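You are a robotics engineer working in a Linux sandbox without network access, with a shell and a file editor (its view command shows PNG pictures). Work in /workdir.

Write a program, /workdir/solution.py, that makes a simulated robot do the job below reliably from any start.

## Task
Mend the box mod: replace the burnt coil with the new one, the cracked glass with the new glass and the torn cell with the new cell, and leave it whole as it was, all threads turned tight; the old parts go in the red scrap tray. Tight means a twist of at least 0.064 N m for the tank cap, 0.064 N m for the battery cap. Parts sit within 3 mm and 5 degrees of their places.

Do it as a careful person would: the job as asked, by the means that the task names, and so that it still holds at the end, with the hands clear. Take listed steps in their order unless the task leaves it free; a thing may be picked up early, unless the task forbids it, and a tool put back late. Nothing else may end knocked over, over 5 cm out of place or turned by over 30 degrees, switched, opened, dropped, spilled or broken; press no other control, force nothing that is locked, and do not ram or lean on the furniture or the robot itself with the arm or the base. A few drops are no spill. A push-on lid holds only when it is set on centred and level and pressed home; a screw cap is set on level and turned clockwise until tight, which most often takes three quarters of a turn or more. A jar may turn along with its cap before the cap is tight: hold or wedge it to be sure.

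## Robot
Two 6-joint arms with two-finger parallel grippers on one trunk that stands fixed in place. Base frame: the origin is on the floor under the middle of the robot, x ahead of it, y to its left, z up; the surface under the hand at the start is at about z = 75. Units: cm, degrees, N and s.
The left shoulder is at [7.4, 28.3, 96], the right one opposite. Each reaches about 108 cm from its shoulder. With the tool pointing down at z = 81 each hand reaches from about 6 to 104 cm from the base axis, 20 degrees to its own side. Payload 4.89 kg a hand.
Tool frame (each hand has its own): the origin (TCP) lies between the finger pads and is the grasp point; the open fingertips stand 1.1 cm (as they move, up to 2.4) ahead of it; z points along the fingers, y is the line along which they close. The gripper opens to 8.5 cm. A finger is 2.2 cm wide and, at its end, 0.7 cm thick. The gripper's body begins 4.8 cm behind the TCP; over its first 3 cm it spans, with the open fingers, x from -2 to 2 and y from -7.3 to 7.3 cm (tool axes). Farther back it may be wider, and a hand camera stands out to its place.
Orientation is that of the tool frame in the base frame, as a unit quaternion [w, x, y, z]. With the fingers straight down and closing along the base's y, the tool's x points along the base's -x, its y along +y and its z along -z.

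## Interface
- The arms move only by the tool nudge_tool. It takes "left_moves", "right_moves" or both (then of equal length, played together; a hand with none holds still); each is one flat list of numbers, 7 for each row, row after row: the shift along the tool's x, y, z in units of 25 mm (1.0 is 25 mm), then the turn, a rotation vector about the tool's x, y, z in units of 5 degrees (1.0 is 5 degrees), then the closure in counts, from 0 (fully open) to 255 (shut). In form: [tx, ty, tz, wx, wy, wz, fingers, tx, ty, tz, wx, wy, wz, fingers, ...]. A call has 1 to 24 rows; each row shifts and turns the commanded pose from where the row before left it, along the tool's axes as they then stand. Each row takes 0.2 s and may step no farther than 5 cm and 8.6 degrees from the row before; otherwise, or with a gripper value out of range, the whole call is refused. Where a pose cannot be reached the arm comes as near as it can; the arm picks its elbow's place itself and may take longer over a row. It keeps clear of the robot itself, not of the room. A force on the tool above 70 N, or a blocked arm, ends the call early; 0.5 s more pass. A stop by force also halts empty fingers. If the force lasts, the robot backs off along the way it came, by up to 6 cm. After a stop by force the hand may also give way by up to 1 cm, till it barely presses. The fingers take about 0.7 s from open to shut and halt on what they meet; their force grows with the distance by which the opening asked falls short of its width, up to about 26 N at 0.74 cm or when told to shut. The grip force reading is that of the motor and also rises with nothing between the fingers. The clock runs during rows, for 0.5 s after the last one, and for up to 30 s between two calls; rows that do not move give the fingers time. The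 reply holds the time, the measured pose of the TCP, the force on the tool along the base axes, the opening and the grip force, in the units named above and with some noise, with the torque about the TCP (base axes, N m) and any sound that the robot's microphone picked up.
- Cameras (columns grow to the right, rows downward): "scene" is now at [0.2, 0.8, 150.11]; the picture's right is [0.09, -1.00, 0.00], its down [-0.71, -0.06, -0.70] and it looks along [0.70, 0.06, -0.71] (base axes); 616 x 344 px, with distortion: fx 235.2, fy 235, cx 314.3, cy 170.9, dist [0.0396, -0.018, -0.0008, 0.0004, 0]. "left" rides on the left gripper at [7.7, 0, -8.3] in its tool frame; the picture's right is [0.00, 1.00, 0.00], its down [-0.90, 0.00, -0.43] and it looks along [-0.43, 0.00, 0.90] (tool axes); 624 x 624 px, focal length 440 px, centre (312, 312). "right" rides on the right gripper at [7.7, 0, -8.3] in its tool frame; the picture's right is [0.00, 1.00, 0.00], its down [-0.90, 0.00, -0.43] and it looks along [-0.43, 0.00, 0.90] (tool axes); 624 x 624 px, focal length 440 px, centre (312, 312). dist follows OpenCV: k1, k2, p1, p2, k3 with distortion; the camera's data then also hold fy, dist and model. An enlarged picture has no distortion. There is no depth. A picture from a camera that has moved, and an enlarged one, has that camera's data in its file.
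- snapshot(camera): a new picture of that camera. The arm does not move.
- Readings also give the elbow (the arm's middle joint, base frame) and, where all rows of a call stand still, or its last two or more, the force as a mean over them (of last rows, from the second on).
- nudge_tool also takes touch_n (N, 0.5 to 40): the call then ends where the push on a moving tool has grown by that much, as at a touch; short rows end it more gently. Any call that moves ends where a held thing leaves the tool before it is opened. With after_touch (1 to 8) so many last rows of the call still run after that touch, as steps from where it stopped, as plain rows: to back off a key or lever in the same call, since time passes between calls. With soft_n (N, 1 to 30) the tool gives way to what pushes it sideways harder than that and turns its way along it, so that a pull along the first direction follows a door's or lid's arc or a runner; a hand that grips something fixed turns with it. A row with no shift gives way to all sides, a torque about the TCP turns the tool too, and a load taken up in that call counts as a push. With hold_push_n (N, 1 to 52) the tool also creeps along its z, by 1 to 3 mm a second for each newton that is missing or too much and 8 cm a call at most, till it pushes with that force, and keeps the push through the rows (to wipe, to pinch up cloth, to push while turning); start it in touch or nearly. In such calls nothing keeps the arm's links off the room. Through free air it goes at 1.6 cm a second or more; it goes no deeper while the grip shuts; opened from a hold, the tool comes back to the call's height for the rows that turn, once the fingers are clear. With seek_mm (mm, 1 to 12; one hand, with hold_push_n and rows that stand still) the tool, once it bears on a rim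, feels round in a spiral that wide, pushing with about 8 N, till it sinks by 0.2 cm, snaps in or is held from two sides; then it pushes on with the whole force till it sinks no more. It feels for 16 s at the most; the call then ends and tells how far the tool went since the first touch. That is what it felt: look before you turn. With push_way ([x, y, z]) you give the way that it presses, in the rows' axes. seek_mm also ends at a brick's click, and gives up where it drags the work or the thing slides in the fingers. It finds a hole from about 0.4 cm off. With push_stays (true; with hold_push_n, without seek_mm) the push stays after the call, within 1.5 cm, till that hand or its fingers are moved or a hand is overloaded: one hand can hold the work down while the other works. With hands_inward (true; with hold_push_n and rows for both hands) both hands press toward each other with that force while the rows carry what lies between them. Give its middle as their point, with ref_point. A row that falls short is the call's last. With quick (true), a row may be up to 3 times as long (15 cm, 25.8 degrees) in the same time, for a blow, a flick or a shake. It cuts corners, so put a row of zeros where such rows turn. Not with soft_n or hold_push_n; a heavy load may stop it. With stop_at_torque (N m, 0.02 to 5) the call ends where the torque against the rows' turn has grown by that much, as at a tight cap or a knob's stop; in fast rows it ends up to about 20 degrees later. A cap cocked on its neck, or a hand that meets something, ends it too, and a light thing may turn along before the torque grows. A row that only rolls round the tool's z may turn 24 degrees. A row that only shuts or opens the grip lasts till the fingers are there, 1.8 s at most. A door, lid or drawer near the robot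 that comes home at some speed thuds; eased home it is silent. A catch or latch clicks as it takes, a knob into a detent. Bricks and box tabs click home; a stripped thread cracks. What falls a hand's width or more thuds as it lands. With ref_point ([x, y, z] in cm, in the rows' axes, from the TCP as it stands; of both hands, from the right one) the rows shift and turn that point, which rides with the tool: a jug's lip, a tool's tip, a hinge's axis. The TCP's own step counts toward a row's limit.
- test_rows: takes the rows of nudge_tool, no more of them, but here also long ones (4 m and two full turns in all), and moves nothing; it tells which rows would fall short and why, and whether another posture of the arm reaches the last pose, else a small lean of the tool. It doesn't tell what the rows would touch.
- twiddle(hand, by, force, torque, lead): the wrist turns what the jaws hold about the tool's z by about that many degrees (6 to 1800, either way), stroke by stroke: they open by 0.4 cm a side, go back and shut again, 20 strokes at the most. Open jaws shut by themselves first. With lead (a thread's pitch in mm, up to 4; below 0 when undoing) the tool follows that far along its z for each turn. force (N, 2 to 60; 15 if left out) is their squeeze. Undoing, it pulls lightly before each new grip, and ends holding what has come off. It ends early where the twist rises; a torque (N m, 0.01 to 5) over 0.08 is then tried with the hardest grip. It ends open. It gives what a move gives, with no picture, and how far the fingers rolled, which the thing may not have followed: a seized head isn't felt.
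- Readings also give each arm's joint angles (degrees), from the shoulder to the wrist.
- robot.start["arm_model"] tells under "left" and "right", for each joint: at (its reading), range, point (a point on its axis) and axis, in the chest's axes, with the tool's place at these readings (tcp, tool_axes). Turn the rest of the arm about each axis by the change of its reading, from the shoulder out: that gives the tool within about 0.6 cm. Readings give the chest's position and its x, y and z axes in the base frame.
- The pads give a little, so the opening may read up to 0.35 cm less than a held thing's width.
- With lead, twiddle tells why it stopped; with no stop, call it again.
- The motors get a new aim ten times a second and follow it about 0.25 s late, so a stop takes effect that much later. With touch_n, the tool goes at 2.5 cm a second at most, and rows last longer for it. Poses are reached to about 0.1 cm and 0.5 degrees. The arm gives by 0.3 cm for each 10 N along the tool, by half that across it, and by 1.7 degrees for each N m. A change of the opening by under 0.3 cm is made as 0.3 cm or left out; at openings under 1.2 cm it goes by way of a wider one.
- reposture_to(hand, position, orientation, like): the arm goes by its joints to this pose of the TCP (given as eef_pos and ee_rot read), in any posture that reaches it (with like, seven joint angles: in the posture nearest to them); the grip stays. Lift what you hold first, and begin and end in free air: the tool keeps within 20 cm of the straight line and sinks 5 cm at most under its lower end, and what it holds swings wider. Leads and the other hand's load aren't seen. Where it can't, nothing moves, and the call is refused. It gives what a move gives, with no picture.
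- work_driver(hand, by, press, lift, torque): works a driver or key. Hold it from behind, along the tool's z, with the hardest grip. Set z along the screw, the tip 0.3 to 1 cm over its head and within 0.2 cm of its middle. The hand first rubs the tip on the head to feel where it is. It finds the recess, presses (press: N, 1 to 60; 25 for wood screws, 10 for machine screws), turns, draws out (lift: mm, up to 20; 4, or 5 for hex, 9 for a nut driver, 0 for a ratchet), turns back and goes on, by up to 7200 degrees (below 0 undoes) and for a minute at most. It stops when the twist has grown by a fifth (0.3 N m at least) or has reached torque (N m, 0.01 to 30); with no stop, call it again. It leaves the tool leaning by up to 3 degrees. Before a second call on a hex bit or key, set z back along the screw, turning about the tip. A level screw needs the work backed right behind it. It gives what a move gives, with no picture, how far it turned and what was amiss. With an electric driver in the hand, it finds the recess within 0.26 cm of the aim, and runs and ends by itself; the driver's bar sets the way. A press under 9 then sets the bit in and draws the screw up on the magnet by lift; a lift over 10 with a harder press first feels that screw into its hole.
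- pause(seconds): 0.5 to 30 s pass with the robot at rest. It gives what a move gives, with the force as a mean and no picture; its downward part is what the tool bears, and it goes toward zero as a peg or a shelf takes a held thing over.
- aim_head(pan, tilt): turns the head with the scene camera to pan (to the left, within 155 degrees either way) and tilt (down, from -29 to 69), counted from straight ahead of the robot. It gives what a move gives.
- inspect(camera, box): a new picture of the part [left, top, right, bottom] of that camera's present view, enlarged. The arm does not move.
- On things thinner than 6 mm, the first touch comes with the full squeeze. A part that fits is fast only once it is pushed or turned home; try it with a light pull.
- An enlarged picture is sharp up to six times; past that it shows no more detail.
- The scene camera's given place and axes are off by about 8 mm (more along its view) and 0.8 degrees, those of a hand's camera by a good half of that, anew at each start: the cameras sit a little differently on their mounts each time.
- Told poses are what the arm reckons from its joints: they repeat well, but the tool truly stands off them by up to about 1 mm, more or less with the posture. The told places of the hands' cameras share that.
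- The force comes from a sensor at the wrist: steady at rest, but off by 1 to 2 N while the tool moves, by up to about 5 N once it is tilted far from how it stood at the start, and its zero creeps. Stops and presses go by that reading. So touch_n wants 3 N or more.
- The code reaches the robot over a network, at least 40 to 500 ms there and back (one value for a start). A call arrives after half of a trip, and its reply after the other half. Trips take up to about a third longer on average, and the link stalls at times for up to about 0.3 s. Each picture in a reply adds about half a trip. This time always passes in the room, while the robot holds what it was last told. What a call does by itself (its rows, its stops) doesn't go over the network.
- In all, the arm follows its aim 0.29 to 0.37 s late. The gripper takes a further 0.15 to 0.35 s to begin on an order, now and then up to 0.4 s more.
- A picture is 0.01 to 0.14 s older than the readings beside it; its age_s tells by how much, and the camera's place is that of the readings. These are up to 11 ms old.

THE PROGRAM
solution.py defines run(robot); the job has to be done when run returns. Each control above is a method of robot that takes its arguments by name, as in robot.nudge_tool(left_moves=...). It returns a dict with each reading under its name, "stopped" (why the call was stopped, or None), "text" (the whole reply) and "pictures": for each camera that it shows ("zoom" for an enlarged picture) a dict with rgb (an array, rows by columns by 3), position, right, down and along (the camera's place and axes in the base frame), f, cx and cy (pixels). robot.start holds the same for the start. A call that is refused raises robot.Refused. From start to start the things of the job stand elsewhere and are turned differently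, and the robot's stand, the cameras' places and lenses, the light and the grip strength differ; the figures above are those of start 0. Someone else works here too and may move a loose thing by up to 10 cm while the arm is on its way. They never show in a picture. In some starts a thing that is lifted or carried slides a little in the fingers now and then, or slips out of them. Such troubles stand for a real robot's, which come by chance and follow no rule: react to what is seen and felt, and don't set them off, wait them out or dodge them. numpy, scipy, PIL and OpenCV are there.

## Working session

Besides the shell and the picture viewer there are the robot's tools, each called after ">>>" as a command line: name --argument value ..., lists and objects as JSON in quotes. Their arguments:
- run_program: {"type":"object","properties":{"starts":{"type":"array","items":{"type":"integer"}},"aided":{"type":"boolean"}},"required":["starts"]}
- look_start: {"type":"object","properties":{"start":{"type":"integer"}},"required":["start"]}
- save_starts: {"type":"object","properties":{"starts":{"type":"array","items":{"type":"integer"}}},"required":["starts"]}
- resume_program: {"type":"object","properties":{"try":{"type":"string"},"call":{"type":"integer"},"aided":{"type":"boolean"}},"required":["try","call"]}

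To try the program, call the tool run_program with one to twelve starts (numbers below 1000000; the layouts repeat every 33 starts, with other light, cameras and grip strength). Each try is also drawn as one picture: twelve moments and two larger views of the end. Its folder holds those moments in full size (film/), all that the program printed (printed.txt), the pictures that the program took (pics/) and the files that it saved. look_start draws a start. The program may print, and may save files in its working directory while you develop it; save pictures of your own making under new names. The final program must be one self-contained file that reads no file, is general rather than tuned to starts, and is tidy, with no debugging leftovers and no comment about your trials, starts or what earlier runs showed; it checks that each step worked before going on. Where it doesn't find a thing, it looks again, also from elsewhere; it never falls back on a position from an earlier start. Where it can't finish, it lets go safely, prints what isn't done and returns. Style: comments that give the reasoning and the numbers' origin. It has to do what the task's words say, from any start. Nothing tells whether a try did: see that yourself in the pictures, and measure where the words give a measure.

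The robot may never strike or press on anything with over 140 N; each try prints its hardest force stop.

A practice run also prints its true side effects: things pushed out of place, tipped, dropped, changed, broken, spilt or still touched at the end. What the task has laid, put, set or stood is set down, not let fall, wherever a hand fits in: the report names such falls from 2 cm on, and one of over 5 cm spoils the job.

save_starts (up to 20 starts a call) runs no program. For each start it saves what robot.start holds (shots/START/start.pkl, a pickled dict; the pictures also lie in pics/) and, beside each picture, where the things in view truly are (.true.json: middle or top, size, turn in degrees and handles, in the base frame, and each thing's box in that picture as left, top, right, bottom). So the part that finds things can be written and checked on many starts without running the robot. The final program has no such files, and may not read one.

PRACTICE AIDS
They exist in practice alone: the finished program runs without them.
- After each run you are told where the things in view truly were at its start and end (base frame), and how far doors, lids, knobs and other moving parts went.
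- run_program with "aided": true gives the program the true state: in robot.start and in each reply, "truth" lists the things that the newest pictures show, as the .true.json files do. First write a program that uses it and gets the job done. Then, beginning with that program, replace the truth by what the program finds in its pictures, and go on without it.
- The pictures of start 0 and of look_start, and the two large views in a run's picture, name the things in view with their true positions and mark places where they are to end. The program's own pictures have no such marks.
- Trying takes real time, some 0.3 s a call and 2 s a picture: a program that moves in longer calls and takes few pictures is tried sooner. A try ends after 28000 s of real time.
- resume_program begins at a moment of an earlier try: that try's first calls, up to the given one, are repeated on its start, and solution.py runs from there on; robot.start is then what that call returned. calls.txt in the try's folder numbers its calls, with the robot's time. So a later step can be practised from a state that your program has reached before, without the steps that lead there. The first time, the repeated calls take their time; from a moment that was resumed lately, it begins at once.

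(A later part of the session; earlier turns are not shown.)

```bash
cd /workdir; wc -l src/*.py dev/*.py
```

```text
     7 src/00_head.py
   151 src/10_geometry.py
   128 src/20_vision.py
   180 src/30_arm.py
   230 src/40_things.py
   125 src/50_bench.py
   222 src/60_looking.py
   215 src/70_handling.py
   207 src/80_job.py
    60 dev/base.py
    27 dev/c1.py
    35 dev/c2.py
    49 dev/data.py
    20 dev/e1.py
    36 dev/e2.py
    25 dev/e3.py
    28 dev/e4.py
    38 dev/e5.py
    41 dev/e6.py
    31 dev/e7.py
    18 dev/e8.py
     7 dev/e9.py
    58 dev/fing.py
    17 dev/fing2.py
    99 dev/rec.py
    37 dev/sfm.py
    12 dev/t_cal.py
     7 dev/t_dims.py
    13 dev/t_search.py
    19 dev/t_seed.py
  2142 total
```

```bash
cd /workdir; cat src/00_head.py src/10_geometry.py src/20_vision.py src/30_arm.py
```

```text
"""Mends the box mod: a new coil, glass and cell, both caps tight, the old parts in the scrap tray.

The head camera gives the rough layout; all else is measured by fitting outlines of the parts to
enlarged pictures of the hand cameras.  Parts that lie, or that one arm can't carry all the way,
are stood up or handed over on the bare table in front of the mod.  Units: cm, degrees, N, N m.
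"""

import itertools

import cv2
import numpy as np
from scipy.spatial.transform import Rotation

X, Y, Z = np.eye(3)


class Trouble(Exception):
    """A step that could not be done; its text says which."""


class Mishap(Trouble):
    """Something is not as it was last seen; the step is tried again from a new look."""


# ---------------------------------------------------------------- geometry

def unit(v):
    return v / np.maximum(np.linalg.norm(v, axis=-1, keepdims=True), 1e-9)


def turn(axis, degrees):
    return Rotation.from_rotvec(np.radians(degrees) * np.asarray(axis, float)).as_matrix()


def heading(degrees):
    return turn(Z, degrees) @ X


def bearing(v):
    return np.degrees(np.arctan2(v[1], v[0]))


def angle_between(a, b):
    return np.degrees(np.arccos(np.clip(unit(a) @ unit(b), -1, 1)))


def wrap(degrees):
    return (degrees + 180) % 360 - 180


def swing(a, b):
    """Rotation vector, in degrees, of the shortest turn from direction a to direction b."""
    return unit(np.cross(a, b)) * angle_between(a, b)


def flat(v):
    """Length of a vector's level part."""
    return np.hypot(v[0], v[1])


def grid(*axes):
    return np.array(list(itertools.product(*axes)), float)


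def downward(yaw, lean=0.0):
    """Fingers down, the camera looking along `yaw`; a positive lean lifts the camera's side."""
    return turn(Z, yaw) @ np.diag([-1.0, 1.0, -1.0]) @ turn(Y, lean)


class Pose:
    def __init__(self, p=(0, 0, 0), R=np.eye(3)):
        self.p, self.R = np.array(p, float), np.array(R, float)
        self.x, self.y, self.z = self.R.T

    def __matmul__(self, other):
        if isinstance(other, Pose):
            return Pose(self @ other.p, self.R @ other.R)
        return np.asarray(other) @ self.R.T + self.p

    def inverse(self):
        return Pose(-self.R.T @ self.p, self.R.T)

    def shifted(self, d):
        return Pose(self.p + d, self.R)

    def raised(self, height):
        return self.shifted(height * Z)


FLIP = Pose(R=turn(X, 180))
SKIN = 0.012        # rays pass this deep through a solid, so that it doesn't hide its own surface


class Box:
    """A block between two corners, given in the axes of `pose`."""

    def __init__(self, pose, low, high):
        self.pose = pose @ Pose(np.add(low, high) / 2)
        self.half = np.abs(np.subtract(high, low)) / 2

    def excess(self, local):
        return np.abs(local) - self.half

    def distance(self, points):
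        """Distance from the surface, below zero inside."""
        q = self.excess((points - self.pose.p) @ self.pose.R)
        return np.linalg.norm(np.maximum(q, 0), axis=-1) + np.minimum(q.max(-1), 0)

    def slabs(self, start, way):
        way = np.where(np.abs(way) < 1e-9, 1e-9, way)
        reach = (self.half - SKIN) / np.abs(way)
        return -start / way - reach, -start / way + reach

    def passage(self, start, way):
        """The multiples of `way` at which rays (in the solid's own axes) go in and come out."""
        near, far = self.slabs(start, way)
        return near.max(-1), far.min(-1)

    def points(self, spacing):
        local = grid(*(np.linspace(-h, h, int(2 * h / spacing) + 2) for h in self.half))
        return self.pose @ local[(np.abs(local) > self.half - 1e-6).any(1)]


class Drum(Box):
    """A cylinder along the z of `pose`."""

    def __init__(self, pose, low, high, radius):
        super().__init__(pose, (-radius, -radius, low), (radius, radius, high))

    def excess(self, local):
        across = np.hypot(local[..., 0], local[..., 1])
        return np.stack([across, np.abs(local[..., 2])], -1) - self.half[1:]

    def passage(self, start, way):
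        near, far = self.slabs(start, way)
        pairs = (way, way), (start, way), (start, start)
        ww, sw, ss = (u[..., 0] * v[..., 0] + u[..., 1] * v[..., 1] for u, v in pairs)
        ww = np.maximum(ww, 1e-12)
        chord = np.sqrt(np.maximum(sw ** 2 - ww * (ss - (self.half[0] - SKIN) ** 2), 0))
        return np.maximum(near[..., 2], (-sw - chord) / ww), np.minimum(far[..., 2], (-sw + chord) / ww)

    def points(self, spacing):
        ends = self.half[2]
        rows = grid(np.radians(np.arange(0, 360, 30)), np.linspace(-ends, ends, int(2 * ends / spacing) + 2))
        return self.pose @ np.c_[self.half[0] * np.cos(rows[:, 0]), self.half[0] * np.sin(rows[:, 0]), rows[:, 1]]


def clearance(points, solids):
    return min((solid.distance(points).min() for solid in solids), default=np.inf)


def hidden(points, eye, solids):
    """Which points the solids hide from an eye."""
    result = np.zeros(points.shape[:-1], bool)
    for solid in solids:
        near, far = solid.passage((points - solid.pose.p) @ solid.pose.R, (eye - points) @ solid.pose.R)
        result |= np.maximum(near, 0) < np.minimum(far, 1)
    return result


# ---------------------------------------------------------------- pictures and edge fitting
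# A model is a function of the eye's place (in the thing's own axes) that returns the edges seen
# from there as short pieces, an array [piece, point, xyz].  Contrast is averaged along each piece
# before it is judged, so a true edge stands out from the mat's waffle whatever its sign.

PIECE = 5


def line(a, b, pieces):
    t = np.linspace(0, 1, pieces * PIECE).reshape(pieces, PIECE, 1)
    return np.array(a) * (1 - t) + np.array(b) * t


def circle(z, radius, pieces=16):
    a = np.linspace(0, 2 * np.pi, pieces * PIECE, endpoint=False).reshape(pieces, PIECE)
    return np.stack([radius * np.cos(a), radius * np.sin(a), np.full_like(a, z)], -1)


class View:
    """An undistorted picture with its camera's pose and the solids that stand in its way."""

    def __init__(self, picture, camera, screens=()):
        self.rgb = np.asarray(picture["rgb"], np.float32)
        self.f, self.centre = picture["f"], np.array([picture["cx"], picture["cy"]])
        self.size = np.array(self.rgb.shape[1::-1])
        self.camera, self.screens = camera, list(screens)
        self.cache = {}

    def project(self, points):
        """Pixel indices (column, row); the told centre counts from the first pixel's corner."""
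        q = (points - self.camera.p) @ self.camera.R
        return self.centre - 0.5 + self.f * q[..., :2] / np.maximum(q[..., 2:], 1e-3)

    def on_level(self, pixels, z):
        """Where the rays through these pixels meet the level z."""
        q = (np.asarray(pixels) + 0.5 - self.centre) / self.f
        way = np.concatenate([q, np.ones_like(q[..., :1])], -1) @ self.camera.R.T
        return self.camera.p + way * (z - self.camera.p[2]) / np.minimum(way[..., 2:], -1e-3)

    def scale(self, point):
        """Pixels to the centimetre at a point."""
        return self.f / ((point - self.camera.p) @ self.camera.z)

    def inside(self, pixels, margin=2):
        return ((pixels > margin) & (pixels < self.size - 1 - margin)).all(-1)

    def sample(self, image, pixels):
        count = pixels[..., 0].size
        rows = np.resize(pixels.astype(np.float32), (count // 1024 + 1, 1024, 2))    # remap limits its sides
        values = cv2.remap(image, rows, None, cv2.INTER_LINEAR, borderMode=cv2.BORDER_REPLICATE)
        return values.reshape(rows.shape[0] * 1024, -1)[:count].reshape(*pixels.shape[:-1], -1)

    def blurred(self, sigma):
        if sigma not in self.cache:
            self.cache[sigma] = cv2.GaussianBlur(self.rgb, (0, 0), sigma)
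        return self.cache[sigma]

    def visible(self, model, pose):
        """The model's pieces that show in this picture, in the thing's own axes."""
        pieces = model(pose.inverse() @ self.camera.p)
        points = pose @ pieces
        shown = self.inside(self.project(points)) & ~hidden(points, self.camera.p, self.screens)
        return pieces[shown.all(1)]

    def normals(self, pixels):
        along = unit(np.gradient(pixels, axis=-2))
        return np.stack([-along[..., 1], along[..., 0]], -1)

    def contrast(self, points, blur):
        """How clearly each piece lies on an edge (0 to 1), for a blur in pixels."""
        blur = max(1, round(blur))
        pixels = self.project(points)
        across, image = self.normals(pixels) * blur, self.blurred(blur)
        step = (self.sample(image, pixels + across) - self.sample(image, pixels - across)).mean(-2)
        return np.tanh(np.linalg.norm(step, axis=-1) / 30)

    def nearest_edges(self, points, span):
        """For each piece the offset in pixels to the best edge within span, and its weight."""
        pixels = self.project(points)
        offsets = np.arange(-span - 1, span + 1.1, 0.5)
        lanes = pixels[:, :, None] + self.normals(pixels)[:, :, None] * offsets[:, None]
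        profile = self.sample(self.blurred(0.9), lanes).mean(1)
        slope, offsets = np.linalg.norm(profile[:, 2:] - profile[:, :-2], axis=-1), offsets[1:-1]
        before, here, after = slope[:, :-2], slope[:, 1:-1], slope[:, 2:]
        peaks = np.where((here >= before) & (here > after), here, 0)
        best = np.arange(len(slope)), np.argmax(np.sqrt(peaks) * np.exp(-(offsets[1:-1] / span) ** 2), 1)
        bend = np.minimum(before + after - 2 * here, -1e-6)
        exact = offsets[1:-1] + 0.25 * np.clip((before - after) / bend, -1, 1)
        return exact[best], np.tanh(peaks[best] / 5)


def nudged(pose, step, axes):
    """A pose after a shift (cm) and a turn about its origin (degrees), both along `axes`."""
    return Pose(pose.p + axes @ step[:3], turn(axes @ step[3:], 1) @ pose.R)


def fit_edges(views, model, pose, doubt, spans, axes=np.eye(3)):
    """Draws a model onto the pictures' edges by robust least squares.

    doubt: how far the pose may be off in each of the six ways of nudged(); 0 holds that way.
    spans: how far (cm) edges are sought in each round.
    Returns the pose and the share of the model's pieces that have found an edge."""
    doubt, state, found = np.array(doubt, float), np.zeros(6), 0.0
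    for span in spans:
        now = nudged(pose, state * doubt, axes)
        slopes, gaps, weights = [], [], []
        for view in views:
            pieces = view.visible(model, now)
            if not len(pieces):
                continue
            scale, pixels = view.scale(now.p), view.project(now @ pieces)
            gap, weight = view.nearest_edges(now @ pieces, max(2, round(span * scale)))
            moved = [view.project(nudged(now, 0.01 * way, axes) @ pieces) - pixels for way in np.diag(doubt)]
            slopes.append((np.array(moved) * view.normals(pixels)).sum(-1).mean(-1).T / (0.01 * scale))
            gaps.append(gap / scale)
            weights.append(weight)
        if not gaps:
            break
        slopes, gaps, weights = np.vstack(slopes), np.hstack(gaps), np.hstack(weights)
        noise, step = span / 3, np.zeros(6)
        for _ in range(6):
            trust = weights / (noise ** 2 + (gaps - slopes @ step) ** 2)
            step = np.linalg.solve((slopes.T * trust) @ slopes + np.eye(6), slopes.T @ (trust * gaps) - state)
        state += step
        found = float(np.mean(weights * (np.abs(gaps - slopes @ step) < span * 0.6)))
    return nudged(pose, state * doubt, axes), found


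# ---------------------------------------------------------------- the arms

OPEN = 8.5
PAD = 1.1           # half the width of a finger
# The hand camera as told: at [7.7, 0, -8.3], tipped by 25.5 degrees toward the fingers.
TOLD_MOUNT = Pose((7.68, 0, -8.31), turn(Y, -25.5) @ turn(Z, 90))


def tip_ahead(opening):
    """How far the fingertips stand ahead of the TCP; they swing on links of 5.7 cm."""
    return np.sqrt(5.7 ** 2 - (opening / 2 - 0.61) ** 2) - 3.28


def gripper(pose, opening, whole=True):
    """The gripper as blocks: pads, the fingers' backs and links, then body, camera and wrist."""
    tip, gap, blocks = tip_ahead(opening), opening / 2, []
    for side in (-1, 1):
        blocks += [Box(pose, (-PAD, side * gap, tip - 3.75), (PAD, side * (gap + 0.7), tip)),
                   Box(pose, (-0.75, side * gap, tip - 3.75), (0.75, side * (gap + 1.4), tip - 0.6)),
                   Box(pose, (-1.4, side * gap, tip - 6), (1.4, side * (gap + 2.4), tip - 3.75))]
    if whole:
        blocks += [Box(pose, (-2, -7.3, -10), (2, 7.3, -4.8)),
                   Box(pose, (2, -3, -12), (8.5, 3, -7.6)),
                   Drum(pose, -28, -8, 4.5)]
    return blocks


def open_pads(eye):
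    """Edges of the wide open pads: 0.66 thick, with a dark lining of 0.155 and corners of radius 0.5."""
    gap, tip, root, corner = 4.255, 1.105, -2.4, 0.5
    hub = np.array([PAD - corner, 0, tip - corner])
    way = (hub - eye) * [1, 0, 1]
    crest = hub + corner * turn(Y, np.degrees(np.arccos(-corner / np.linalg.norm(way)))) @ unit(way)
    one = np.concatenate([line((PAD, gap + 0.657, root), (PAD, gap + 0.657, hub[2]), 8),
                          line((PAD, gap + 0.155, root), (PAD, gap + 0.155, hub[2]), 6),
                          line((-PAD, gap, root), (-PAD, gap, hub[2] - 0.1), 8),
                          line((-0.5, gap, tip), (0.5, gap, tip), 4),
                          line(crest + (gap + 0.15) * Y, crest + (gap + 0.55) * Y, 2)])
    return np.concatenate([one, one * [1, -1, 1]])


class Arm:
    def __init__(self, robot, name, readings):
        self.robot, self.name, self.readings = robot, name, readings
        self.side = 1 if name == "left" else -1
        self.shoulder = np.array([6.0, 42.0 * self.side, 96.0])     # on the first joint's axis
        self.mount = TOLD_MOUNT
        self.asked = OPEN
        self.heard = ""
        self.part = None        # what the fingers hold

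    # Readings: both arms share the newest reply.

    def read(self, what):
        return np.array(self.readings[f"{self.name}_{what}"], float)

    @property
    def pose(self):
        return Pose(self.read("eef_pos"), Rotation.from_quat(np.roll(self.read("ee_rot"), -1)).as_matrix())

    @property
    def opening(self):
        return float(self.read("grip_width"))

    def note(self, reply):
        self.readings.update(reply)
        self.heard += "".join(row for row in reply["text"].splitlines() if row.startswith("heard"))
        return reply

    def rest(self):
        """Lets the arm come to rest; returns the upward force on the tool and the clockwise twist that it gives."""
        self.note(self.robot.pause(seconds=0.6))
        return self.read("contact_force")[2], self.read("ft_torque")[2]

    # Reach, with the lengths of robot.start["arm_model"]: the wrist's centre is 24.2 behind the
    # TCP, 13.4 beside the arm's plane and 10 past the end of two links of 42.5 and 39.2.

    def wrist(self, pose):
        """The centres of the last three joints, from the hand back to the forearm's end."""
        centre = pose.p - 24.2 * pose.z
        out = centre - self.shoulder
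        across = heading(bearing(out) + 90 + self.side * np.degrees(np.arcsin(min(1, 13.4 / flat(out)))))
        back = centre - 10 * unit(np.cross(pose.z, across))
        return np.array([centre, back, back + 13.4 * self.side * across])

    def posture(self, pose):
        """Distance from the shoulder to the forearm's end, and the last joint's angle."""
        centre, back, end = self.wrist(pose)
        ahead = unit(centre - back)
        return np.linalg.norm(end - self.shoulder), bearing([-pose.x @ ahead, pose.x @ np.cross(ahead, pose.z)])

    def reaches(self, pose):
        stretch, roll = self.posture(pose)
        return 25 < stretch < 81.3 and abs(roll) < 168

    def drawn_in(self, pose):
        """The pose, drawn level toward the shoulder until the arm reaches it."""
        inward = unit((self.shoulder - pose.p) * [1, 1, 0])
        for _ in range(200):
            if self.posture(pose)[0] > 81.0:
                pose = pose.shifted(0.3 * inward)
            else:
                break
        return pose

    # Moves.

    def path(self, start, goal, step=4.0):
        """Poses along a straight line; the roll goes the way round that the last joint allows."""
        tilt = swing(start.z, goal.z)
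        twist = bearing((turn(tilt, 1) @ start.R).T @ goal.x)
        twist += 360 * round((self.posture(goal)[1] - self.posture(start)[1] - twist) / 360)
        count = int(max(np.linalg.norm(goal.p - start.p) / step, np.hypot(np.linalg.norm(tilt), twist) / 8)) + 1
        return [Pose(start.p + t * (goal.p - start.p), turn(tilt, t) @ start.R @ turn(Z, twist * t))
                for t in np.arange(1, count + 1) / count]

    def rows(self, rows, **stops):
        """Plays rows of shift (cm) and turn (degrees) in the tool's axes; tells whether they were cut short."""
        closure = float(np.clip(255 * (1 - self.asked / OPEN), 0, 255))
        rows = [[*np.divide(row[:3], 2.5), *np.divide(row[3:], 5), closure] for row in rows]
        for first in range(0, len(rows), 24):
            moves = [float(value) for row in rows[first:first + 24] for value in row]
            if self.note(self.robot.nudge_tool(**{self.name + "_moves": moves}, **stops))["stopped"]:
                return True
        return False

    def follow(self, poses, **stops):
        steps = [a.inverse() @ b for a, b in zip([self.pose] + poses, poses)]
        return self.rows([[*s.p, *Rotation.from_matrix(s.R).as_rotvec(degrees=True)] for s in steps], **stops)

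    def move(self, *goals, step=4.0, **stops):
        poses = [self.pose]
        for goal in goals:
            poses += self.path(poses[-1], goal, step)
        return self.follow(poses[1:], **stops)

    def settle(self, goal, within=0.03):
        """Corrects the pose; the joints ignore very small steps, so each comes with a 2 mm hop."""
        for hop in (0.2, 0, 0.2, 0):
            if flat(self.pose.p - goal.p) < within and angle_between(self.pose.z, goal.z) < 0.4:
                break
            self.move(goal.raised(hop))

    def fingers(self, opening):
        self.asked = opening
        self.rows([[0] * 6])

    # The hand's camera.

    def picture(self, box):
        return self.robot.inspect(camera=self.name, box=[int(v) for v in box])["pictures"]["zoom"]

    def view(self, point, radius):
        """An enlarged picture of what lies within radius of a point."""
        self.rest()
        q = (self.pose @ self.mount).inverse() @ point
        half = np.clip(440 * radius / q[2], 52, 312)
        centre = np.clip(312 + 440 * q[:2] / q[2], half, 624 - half)
        picture = self.picture(np.r_[centre - half, centre + half])
        # The picture's axes are told with more digits than the tool's quaternion.
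        axes = np.array([picture["right"], picture["down"], picture["along"]]).T @ TOLD_MOUNT.R.T
        tool = Pose(self.pose.p, Rotation.from_matrix(axes).as_matrix())
        view = View(picture, tool @ self.mount, gripper(tool, self.opening, whole=False))
        view.tool = tool
        return view

    def calibrate(self):
        """Finds how the camera really sits (up to 1 cm off the told place) from its view of the open pads."""
        self.rest()
        views = [View(self.picture(box), TOLD_MOUNT) for box in ((0, 340, 260, 600), (364, 340, 624, 600))]
        shifts = grid(*[np.arange(-1.4, 1.41, 0.1)] * 3)
        pieces = open_pads(TOLD_MOUNT.p)[::2, ::4]
        score = sum(view.contrast(pieces[half] + shifts[:, None, None], 4).sum(1)
                    for view, half in zip(views, (pieces[:, 0, 1] < 0, pieces[:, 0, 1] > 0)))
        pads, found = fit_edges(views, open_pads, Pose(shifts[np.argmax(score)]), [0.3] * 3 + [1] * 3,
                                (0.1, 0.08, 0.05, 0.03, 0.02, 0.02))
        self.mount = pads.inverse() @ TOLD_MOUNT
        return found
```

```bash
cd /workdir; cat src/40_things.py src/50_bench.py
```

```text
# ---------------------------------------------------------------- the things and how to find them

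def ramp(value, low, high):
    return np.clip((value - low) / (high - low), 0, 1)


def colour_map(view, name, grown=0):
    """How much each pixel has of a colour (0 to 1), spread outward by `grown` pixels.

    Colours are log ratios against green, counted from the bright grey of table and mat,
    which takes out shade and the camera's colour cast."""
    if "tints" not in view.cache:
        logs = np.log(view.blurred(1.2) + 10)
        tints = np.dstack([logs[..., 0] - logs[..., 1], logs[..., 2] - logs[..., 1], logs[..., 1]])
        grey = tints[np.abs(tints[..., :2]).max(-1) < 0.35]
        if len(grey) > 500:
            tints -= np.median(grey[grey[:, 2] >= np.percentile(grey[:, 2], 60)], 0)
        view.cache["tints"] = cv2.split(tints)
    if name not in view.cache:
        red, blue, light = view.cache["tints"]
        view.cache[name] = np.float32({
            "red": lambda: ramp(np.minimum(red, red + 1.5 * blue), 0.15, 0.55),
            "orange": lambda: ramp(np.minimum(1.5 * red, -blue), 0.08, 0.35),
            "green": lambda: ramp(np.minimum(-red, -blue), 0.1, 0.4),
            "teal": lambda: ramp(-red - 1.2 * np.abs(blue), 0.15, 0.5),
            "blue": lambda: ramp(np.minimum(blue, -3 * red), 0.25, 0.45),
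            "black": lambda: ramp(-light, 0.9, 1.6) * ramp(np.maximum(np.abs(red), np.abs(blue)), 0.5, 0.3),
            # The holder's deep blue pales at its edges, so its neighbourhood doesn't count.
            "pale blue": lambda: (ramp(-red, 0.02, 0.14) * ramp(blue, -0.04, 0.02) * ramp(light, -1.1, -0.7)
                                  * ramp(cv2.dilate(blue, np.ones((7, 7))), 0.44, 0.32)),
        }[name]())
    if (name, grown) not in view.cache:
        view.cache[name, grown] = cv2.dilate(view.cache[name], np.ones((2 * grown + 1,) * 2))
    return view.cache[name, grown]


def patches(view, colour, size, level):
    """Points on a level where a patch of a colour, about `size` in radius, stands out; with its strength."""
    share = cv2.resize(colour_map(view, colour), None, fx=0.25, fy=0.25, interpolation=cv2.INTER_AREA)
    points = view.on_level(4 * np.indices(share.shape)[::-1].transpose(1, 2, 0) + 1.5, level)
    share = share * ~hidden(points, view.camera.p, view.screens)
    sigma = 0.2 * size * view.scale(view.on_level(view.size / 2, level))
    strength = cv2.GaussianBlur(share, (0, 0), sigma) - 1.3 * cv2.GaussianBlur(share, (0, 0), 3 * sigma)
    peaks = (strength > 0.002) & (strength == cv2.dilate(strength, np.ones((int(4 * sigma) | 1,) * 2)))
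    return sorted(zip(strength[peaks], points[peaks]), key=lambda patch: -patch[0])


class Shape:
    """A turned part.  Its profile runs from bottom to top as (z, radius), z counted from its middle;
    a colour after a corner is that of the band from there to the next corner."""

    def __init__(self, profile, hollow=False):
        self.profile, self.hollow = profile, hollow
        self.bands = [(a[0], a[1], b[0], b[1], a[2] if len(a) > 2 else None) for a, b in zip(profile, profile[1:])]
        self.half = max(corner[0] for corner in profile)
        self.radius = max(corner[1] for corner in profile)
        self.colour = next((band[4] for band in self.bands if band[4]), None)

    def solids(self, pose):
        rising = [band for band in self.bands if band[2] > band[0]]
        runs = [(radius, list(run)) for radius, run in itertools.groupby(rising, lambda band: min(band[1], band[3]))]
        return [Drum(pose, run[0][0], run[-1][2], radius) for radius, run in runs]

    def unhidden(self, points, eye):
        return ~hidden(points, eye, [] if self.hollow else self.solids(Pose()))

    def edges(self, eye):
        pieces = [circle(z, r, int(6 + 10 * r)) for z, r, *_ in self.profile if r > 0]
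        for z0, r0, z1, r1, _ in self.bands:
            if z1 - z0 > 0.45 and flat(eye) > 2 * r0:
                for side in (-1, 1):
                    out = heading(bearing(eye) + side * np.degrees(np.arccos(r0 / flat(eye))))
                    pieces.append(line(r0 * out + z0 * Z, r1 * out + z1 * Z, int((z1 - z0) / 0.4) + 1))
        pieces = np.concatenate(pieces)
        return pieces[self.unhidden(pieces, eye).all(1)]

    def paint(self, eye):
        """Spots on the bands of the main colour that face an eye."""
        spots = []
        for z0, r0, z1, r1, colour in self.bands:
            if colour == self.colour:
                count = int(np.hypot(z1 - z0, r1 - r0) / 0.5) + 1
                for t in (np.arange(count) + 0.5) / count:
                    ring = circle(z0 + t * (z1 - z0), r0 + t * (r1 - r0), 4).reshape(-1, 3)
                    normal = unit((z1 - z0) * unit(ring * [1, 1, 0]) + (r0 - r1) * Z)
                    spots.append(ring[(normal * unit(eye - ring)).sum(1) > 0.2])
        spots = np.concatenate(spots)
        return spots[self.unhidden(spots, eye)]


def coil_shape(body, ring):
    return Shape([(-1.3, 0), (-1.3, 0.5), (-1.2, 0.6, body), (-1.0, 0.6, ring), (-0.87, 0.6, body),
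                  (0.95, 0.6, ring), (1.08, 0.6, body), (1.2, 0.6), (1.3, 0.5), (1.3, 0.3), (1.3, 0)])


def glass_shape(tint):
    return Shape([(-1.4, 1.05, tint), (-1.4, 1.25, tint), (1.4, 1.25, tint), (1.4, 1.05)], hollow=True)


def cell_shape(sleeve):
    return Shape([(-3.25, 0), (-3.25, 0.9, sleeve), (2.02, 0.9), (3.15, 0.9), (3.15, 0.34), (3.25, 0.34), (3.25, 0)])


class Block:
    """A box by its sides and the heights of its foot and top.  Its edges are those of the top,
    short of the corners by `rounding`."""

    hollow = False

    def __init__(self, depth, width, low, high, colour=None, rounding=0.0):
        self.x, self.y, self.low, self.high = depth / 2, width / 2, low, high
        self.colour, self.rounding = colour, rounding

    def solids(self, pose):
        return [Box(pose, (-self.x, -self.y, self.low), (self.x, self.y, self.high))]

    def covers(self, pose, point, margin):
        return bool((np.abs((pose.inverse() @ point)[:2]) < (self.x + margin, self.y + margin)).all())

    def edges(self, eye):
        x, y, z, short = self.x, self.y, self.high, self.rounding
        half = np.concatenate([line((x, short - y, z), (x, y - short, z), int(2 * y)),
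                               line((short - x, y, z), (x - short, y, z), int(2 * x))])
        return np.concatenate([half, half * [-1, -1, 1]])


class Tray(Block):
    WALL = 1.1          # the walls slope inward by this much

    def solids(self, pose):
        x, y = self.x, self.y
        return [Box(pose, side * np.array([*corner, 0]) + self.low * Z, (side * x, side * y, self.high))
                for side in (-1, 1) for corner in ((x - self.WALL, -y), (-x, y - self.WALL))]


class Assembly:
    """Shapes that are fitted as one; each is given with its pose in the whole."""

    colour = None

    def __init__(self, members, screens):
        self.members = members
        self.screens = screens + [solid for shape, at in members if not shape.hollow for solid in shape.solids(at)]

    def edges(self, eye):
        pieces = np.concatenate([at @ shape.edges(at.inverse() @ eye) for shape, at in self.members])
        return pieces[~hidden(pieces, eye, self.screens).any(1)]


# Sizes as measured in enlarged pictures.  Blocks count their heights from the table; the mat adds 0.3.
MAT = 0.3
CRADLE = Block(9, 13, MAT, 3.7)
BODY = Block(3, 6.8, 1.1, 8.3)
HOLDER = Block(6, 15, MAT, 1.7, "blue")
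TRAY = Tray(11, 15, MAT, 2.8, "red", rounding=1.5)
TRAY_FLOOR = 0.7
TANK_BASE = Shape([(-0.8, 1.25), (0.4, 1.25), (0.4, 1.02), (0.8, 1.02), (0.8, 0.63)])
COLLAR = Shape([(-0.2, 1.15), (0.2, 1.15), (0.2, 0.98)])
TANK_CAP = Shape([(-1.9, 0), (-1.9, 0.7), (-1.1, 0.7), (-1.1, 1.0), (-0.7, 1.0), (-0.7, 1.25), (0.57, 1.25),
                  (0.75, 1.1), (0.75, 0.75, "black"), (1.92, 0.63, "black"), (1.92, 0.39, "black"), (1.92, 0)])
BATTERY_CAP = Shape([(-1.15, 0, "black"), (-1.15, 1.35, "black"), (1.05, 1.35, "black"), (1.15, 1.25, "black"),
                     (1.15, 0)])


def likeness(views, shape, pose, blur, shifts=np.zeros((1, 3)), turns=np.eye(3)[None]):
    """How well the pictures show the shape, by edges and by colour (each 0 to 1), at each
    of many small changes of a pose; blur is in cm."""
    edges, paint = [], []
    for view in views:
        def placed(points):
            return np.einsum("nij,mj->nmi", turns @ pose.R, points.reshape(-1, 3)) + (pose.p + shifts)[:, None]
        pieces = view.visible(shape.edges, pose)[:, ::2]
        spots = view.visible(lambda eye: shape.paint(eye)[:, None], pose) if shape.colour else []
        if len(pieces):
            points = placed(pieces)
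            edges.append(view.contrast(points.reshape(len(points), *pieces.shape), blur * view.scale(pose.p)))
        if len(spots):
            colour = colour_map(view, shape.colour, int(0.8 * blur * view.scale(pose.p)))
            paint.append(view.sample(colour, view.project(placed(spots)))[..., 0])
    return tuple(np.hstack(found).mean(1) if found else np.zeros(len(shifts)) for found in (edges, paint))


def polish(views, shape, pose, spread, tilt):
    """Improves a pose by ever narrower scatters of trials; returns its score and the pose."""
    scatter = np.random.default_rng(1)
    for size in (1, 0.7, 0.5, 0.3, 0.2):
        steps = scatter.normal(size=(200, 5)) * size * np.r_[np.ones(3) * spread, tilt, tilt]
        turns = Rotation.from_rotvec(steps[:, 3:] @ pose.R.T[:2], degrees=True).as_matrix()
        score = sum(likeness(views, shape, pose, 0.02 + 0.05 * size, steps[:, :3], turns))
        step = steps[np.argsort(score)[-6:]].mean(0)
        pose = Pose(pose.p + step[:3], turn(step[3:] @ pose.R.T[:2], 1) @ pose.R)
    return score.max(), pose


def search(views, shape, around, spread, levels):
    """The best pose for a shape that stands or lies on one of the levels, near a point."""
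    rests = [(np.eye(3), shape.half), (FLIP.R, shape.half)]
    rests += [(turn(Z, yaw) @ turn(Y, 90), shape.radius) for yaw in range(0, 360, 15)]
    steps = np.arange(-spread, spread + 0.01, 0.2)
    shifts, trials = grid(steps, steps, [0]), []
    for level, (R, height) in itertools.product(levels, rests):
        pose = Pose((around[0], around[1], level + height), R)
        score = sum(likeness(views, shape, pose, 0.09, shifts))
        trials.append((score.max(), pose.shifted(shifts[np.argmax(score)])))
    trials.sort(key=lambda trial: -trial[0])
    pose = max((polish(views, shape, pose, 0.13, 5) for _, pose in trials[:4]), key=lambda trial: trial[0])[1]
    ways_up = [fit_edges(views, shape.edges, way, (0.1, 0.1, 0.1, 4, 4, 0), (0.08, 0.05, 0.04, 0.03), way.R)
               for way in (pose, pose @ FLIP)]
    return max(ways_up, key=lambda fit: fit[1] + likeness(views, shape, fit[0], 0.02)[1][0])


def ports_show(views, pose, height=0.43, size=0.22):
    """How clearly a coil's round ports show on its upper half: they mark the end that belongs up.

    Glints run the whole length of the metal, so only a port's two ends along the axis count."""
    across = np.linspace(-0.1, 0.1, PIECE)
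    arc = np.sqrt(size ** 2 - across ** 2)
    heights = height + np.array([arc + 0.035, arc - 0.035, 0.035 - arc, -0.035 - arc])
    port = np.stack(np.broadcast_arrays(np.sqrt(0.6 ** 2 - across ** 2), across, heights), -1)
    total = 0
    for view in views:
        facing = bearing(pose.inverse() @ view.camera.p)
        trials = np.array([port @ turn(Z, facing + a).T + z * Z
                           for a, z in grid(np.arange(-55, 56, 5), np.arange(-0.06, 0.07, 0.02))])
        light = view.sample(view.blurred(0.9), view.project(pose @ trials)).mean(-1)
        steps = np.hstack([light[:, 1] - light[:, 0], light[:, 2] - light[:, 3]])
        total += max(np.percentile(steps, 25, axis=1).max(), np.percentile(-steps, 25, axis=1).max())
    return total / len(views)


# ---------------------------------------------------------------- what is known of the bench

TANK, BATTERY = 1.9, -1.9       # the two stations along the mod's y
LOOKOUT = 17.0                  # over the table, the fingertips clear the whole mod (14.9)


class Part:
    """A loose part.  It is on the mod (seated), in a hand (arm, held) or was last seen at `pose`."""

    def __init__(self, name, shape, station, height, depth, way_out, seated=False):
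        self.name, self.shape, self.seated = name, shape, seated
        self.home = Pose((0, station, height))      # its middle, in the mod's axes
        self.depth = depth                          # how far the fingertips reach down from its top
        self.way_out = way_out                      # how far it has to rise to be clear of the mod
        self.width = 2 * shape.radius
        # Glass is asked for 2 mm less than its width, about 17 N; the rest gets the whole grip.
        self.squeeze = self.width - 0.2 if shape.hollow else 0.0
        self.pose = self.arm = self.held = None
        self.last_place = None                      # where to begin looking once it is lost

    def lose(self, place):
        if self.arm:
            self.arm.part = None
        self.pose = self.arm = self.held = None
        self.seated, self.last_place = False, np.array(place)


class Bench:
    def __init__(self, robot):
        self.robot = robot
        readings = dict(robot.start)
        self.arms = [Arm(robot, name, readings) for name in ("left", "right")]
        self.table = 75.0       # as told; measured again on the mod
        self.mod = None
        self.blocks = {}        # holder and tray, with their poses
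        self.tank_cap = Part("tank cap", TANK_CAP, TANK, 13.0, 2.5, 1.2, seated=True)
        self.battery_cap = Part("battery cap", BATTERY_CAP, BATTERY, 9.45, 1.5, 1.8, seated=True)
        coil, glass, cell = (TANK, 10.2, 1.25, 1.0), (TANK, 10.9, 1.6, 2.0), (BATTERY, 6.85, 1.2, 5.1)
        self.old_coil = Part("burnt coil", coil_shape("orange", None), *coil, seated=True)
        self.old_glass = Part("cracked glass", glass_shape("orange"), *glass, seated=True)
        self.old_cell = Part("torn cell", cell_shape("orange"), *cell, seated=True)
        self.new_coil = Part("new coil", coil_shape(None, "red"), *coil)
        self.new_glass = Part("new glass", glass_shape("pale blue"), *glass)
        self.new_cell = Part("new cell", cell_shape("green"), *cell)
        self.parts = [self.tank_cap, self.battery_cap, self.old_coil, self.old_glass, self.old_cell,
                      self.new_coil, self.new_glass, self.new_cell]

    def place_of(self, part):
        return part.arm.pose @ part.held if part.arm else self.mod @ part.home if part.seated else part.pose

    def mod_members(self):
        fixed = [(CRADLE, Pose()), (TANK_BASE, Pose((0, TANK, 9.1))), (COLLAR, Pose((0, BATTERY, 8.5)))]
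        return fixed + [(part.shape, part.home) for part in self.parts if part.seated and not part.arm]

    def things(self):
        """All that stands on the table, as (shape, pose)."""
        found = list(self.blocks.items()) + [(part.shape, part.pose) for part in self.parts if part.pose]
        if self.mod:
            found += [(shape, self.mod @ at) for shape, at in [(BODY, Pose())] + self.mod_members()]
        return found

    def solids(self, without=()):
        return [solid for shape, pose in self.things() if shape not in without for solid in shape.solids(pose)]

    def screens(self, arm, tool, without=()):
        """What may stand between a hand's camera and the thing it looks at."""
        things = self.things() + ([(arm.part.shape, tool @ arm.part.held)] if arm.part else [])
        return gripper(tool, arm.opening, whole=False) + [
            solid for shape, pose in things if shape not in without and not shape.hollow for solid in shape.solids(pose)]

    def levels(self, point):
        """The heights on which a thing near this point may rest."""
        tops = [TRAY_FLOOR if shape is TRAY else shape.high for shape, pose in self.things()
                if isinstance(shape, Block) and shape.covers(pose, point, 1.5)]
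        return [self.table + top for top in [MAT / 2] + tops]

    # Getting about.

    def outline(self, arm, opening=None):
        """Points on a hand and its load, in the tool's axes."""
        solids = gripper(Pose(), arm.opening if opening is None else opening)
        if arm.part:
            solids += arm.part.shape.solids(arm.part.held)
        return np.concatenate([solid.points(0.75 if solid.half.max() < 3 else 1.5) for solid in solids])

    def lifted(self, arm, pose, outline, height):
        """The pose with nothing lower than `height` over the table, drawn in as far as the reach asks."""
        return arm.drawn_in(pose.raised(max(0, self.table + height - (pose @ outline)[:, 2].min())))

    def travel(self, arm, goal):
        """Up, across and down; high enough for any loose part (8.2, a cell on the holder) and for the mod."""
        for other in self.arms:
            if other is not arm:
                self.park(other)
        self.fly(arm, goal)

    def fly(self, arm, goal):
        outline, solids = self.outline(arm), self.solids()
        for height in (9.5, 12, 14.5, LOOKOUT + 0.5, LOOKOUT + 3):
            up, over = (self.lifted(arm, pose, outline, height) for pose in (arm.pose, goal))
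            if all(clearance(pose @ outline, solids) > 1.5 for pose in arm.path(up, over, 2.0)):
                break
        for route in ((up, over, goal), (goal,)):
            stopped = arm.move(*route)
            self.check_grip(arm)
            if stopped:
                raise Mishap(f"the {arm.name} hand was stopped on its way")
            if np.linalg.norm(arm.pose.p - goal.p) < 0.6 and angle_between(arm.pose.x, goal.x) < 3:
                return
        raise Mishap(f"the {arm.name} hand did not get to its place")

    def park(self, arm):
        """Back beside the trunk, clear of the other arm and of the head camera's view."""
        spot = Pose((44, 50 * arm.side, self.table + 28), downward(0))
        if np.linalg.norm(arm.pose.p - spot.p) > 2:
            self.fly(arm, spot)

    def check_grip(self, arm):
        """The pads give by up to 0.35; empty fingers go on to the opening asked, and bear no force there."""
        part = arm.part
        if part and (abs(arm.opening - part.width) > 0.45 or arm.read("grasp_force") < 5):
            part.lose(self.place_of(part).p)
            raise Mishap(f"the {part.name} is not in the fingers")
```

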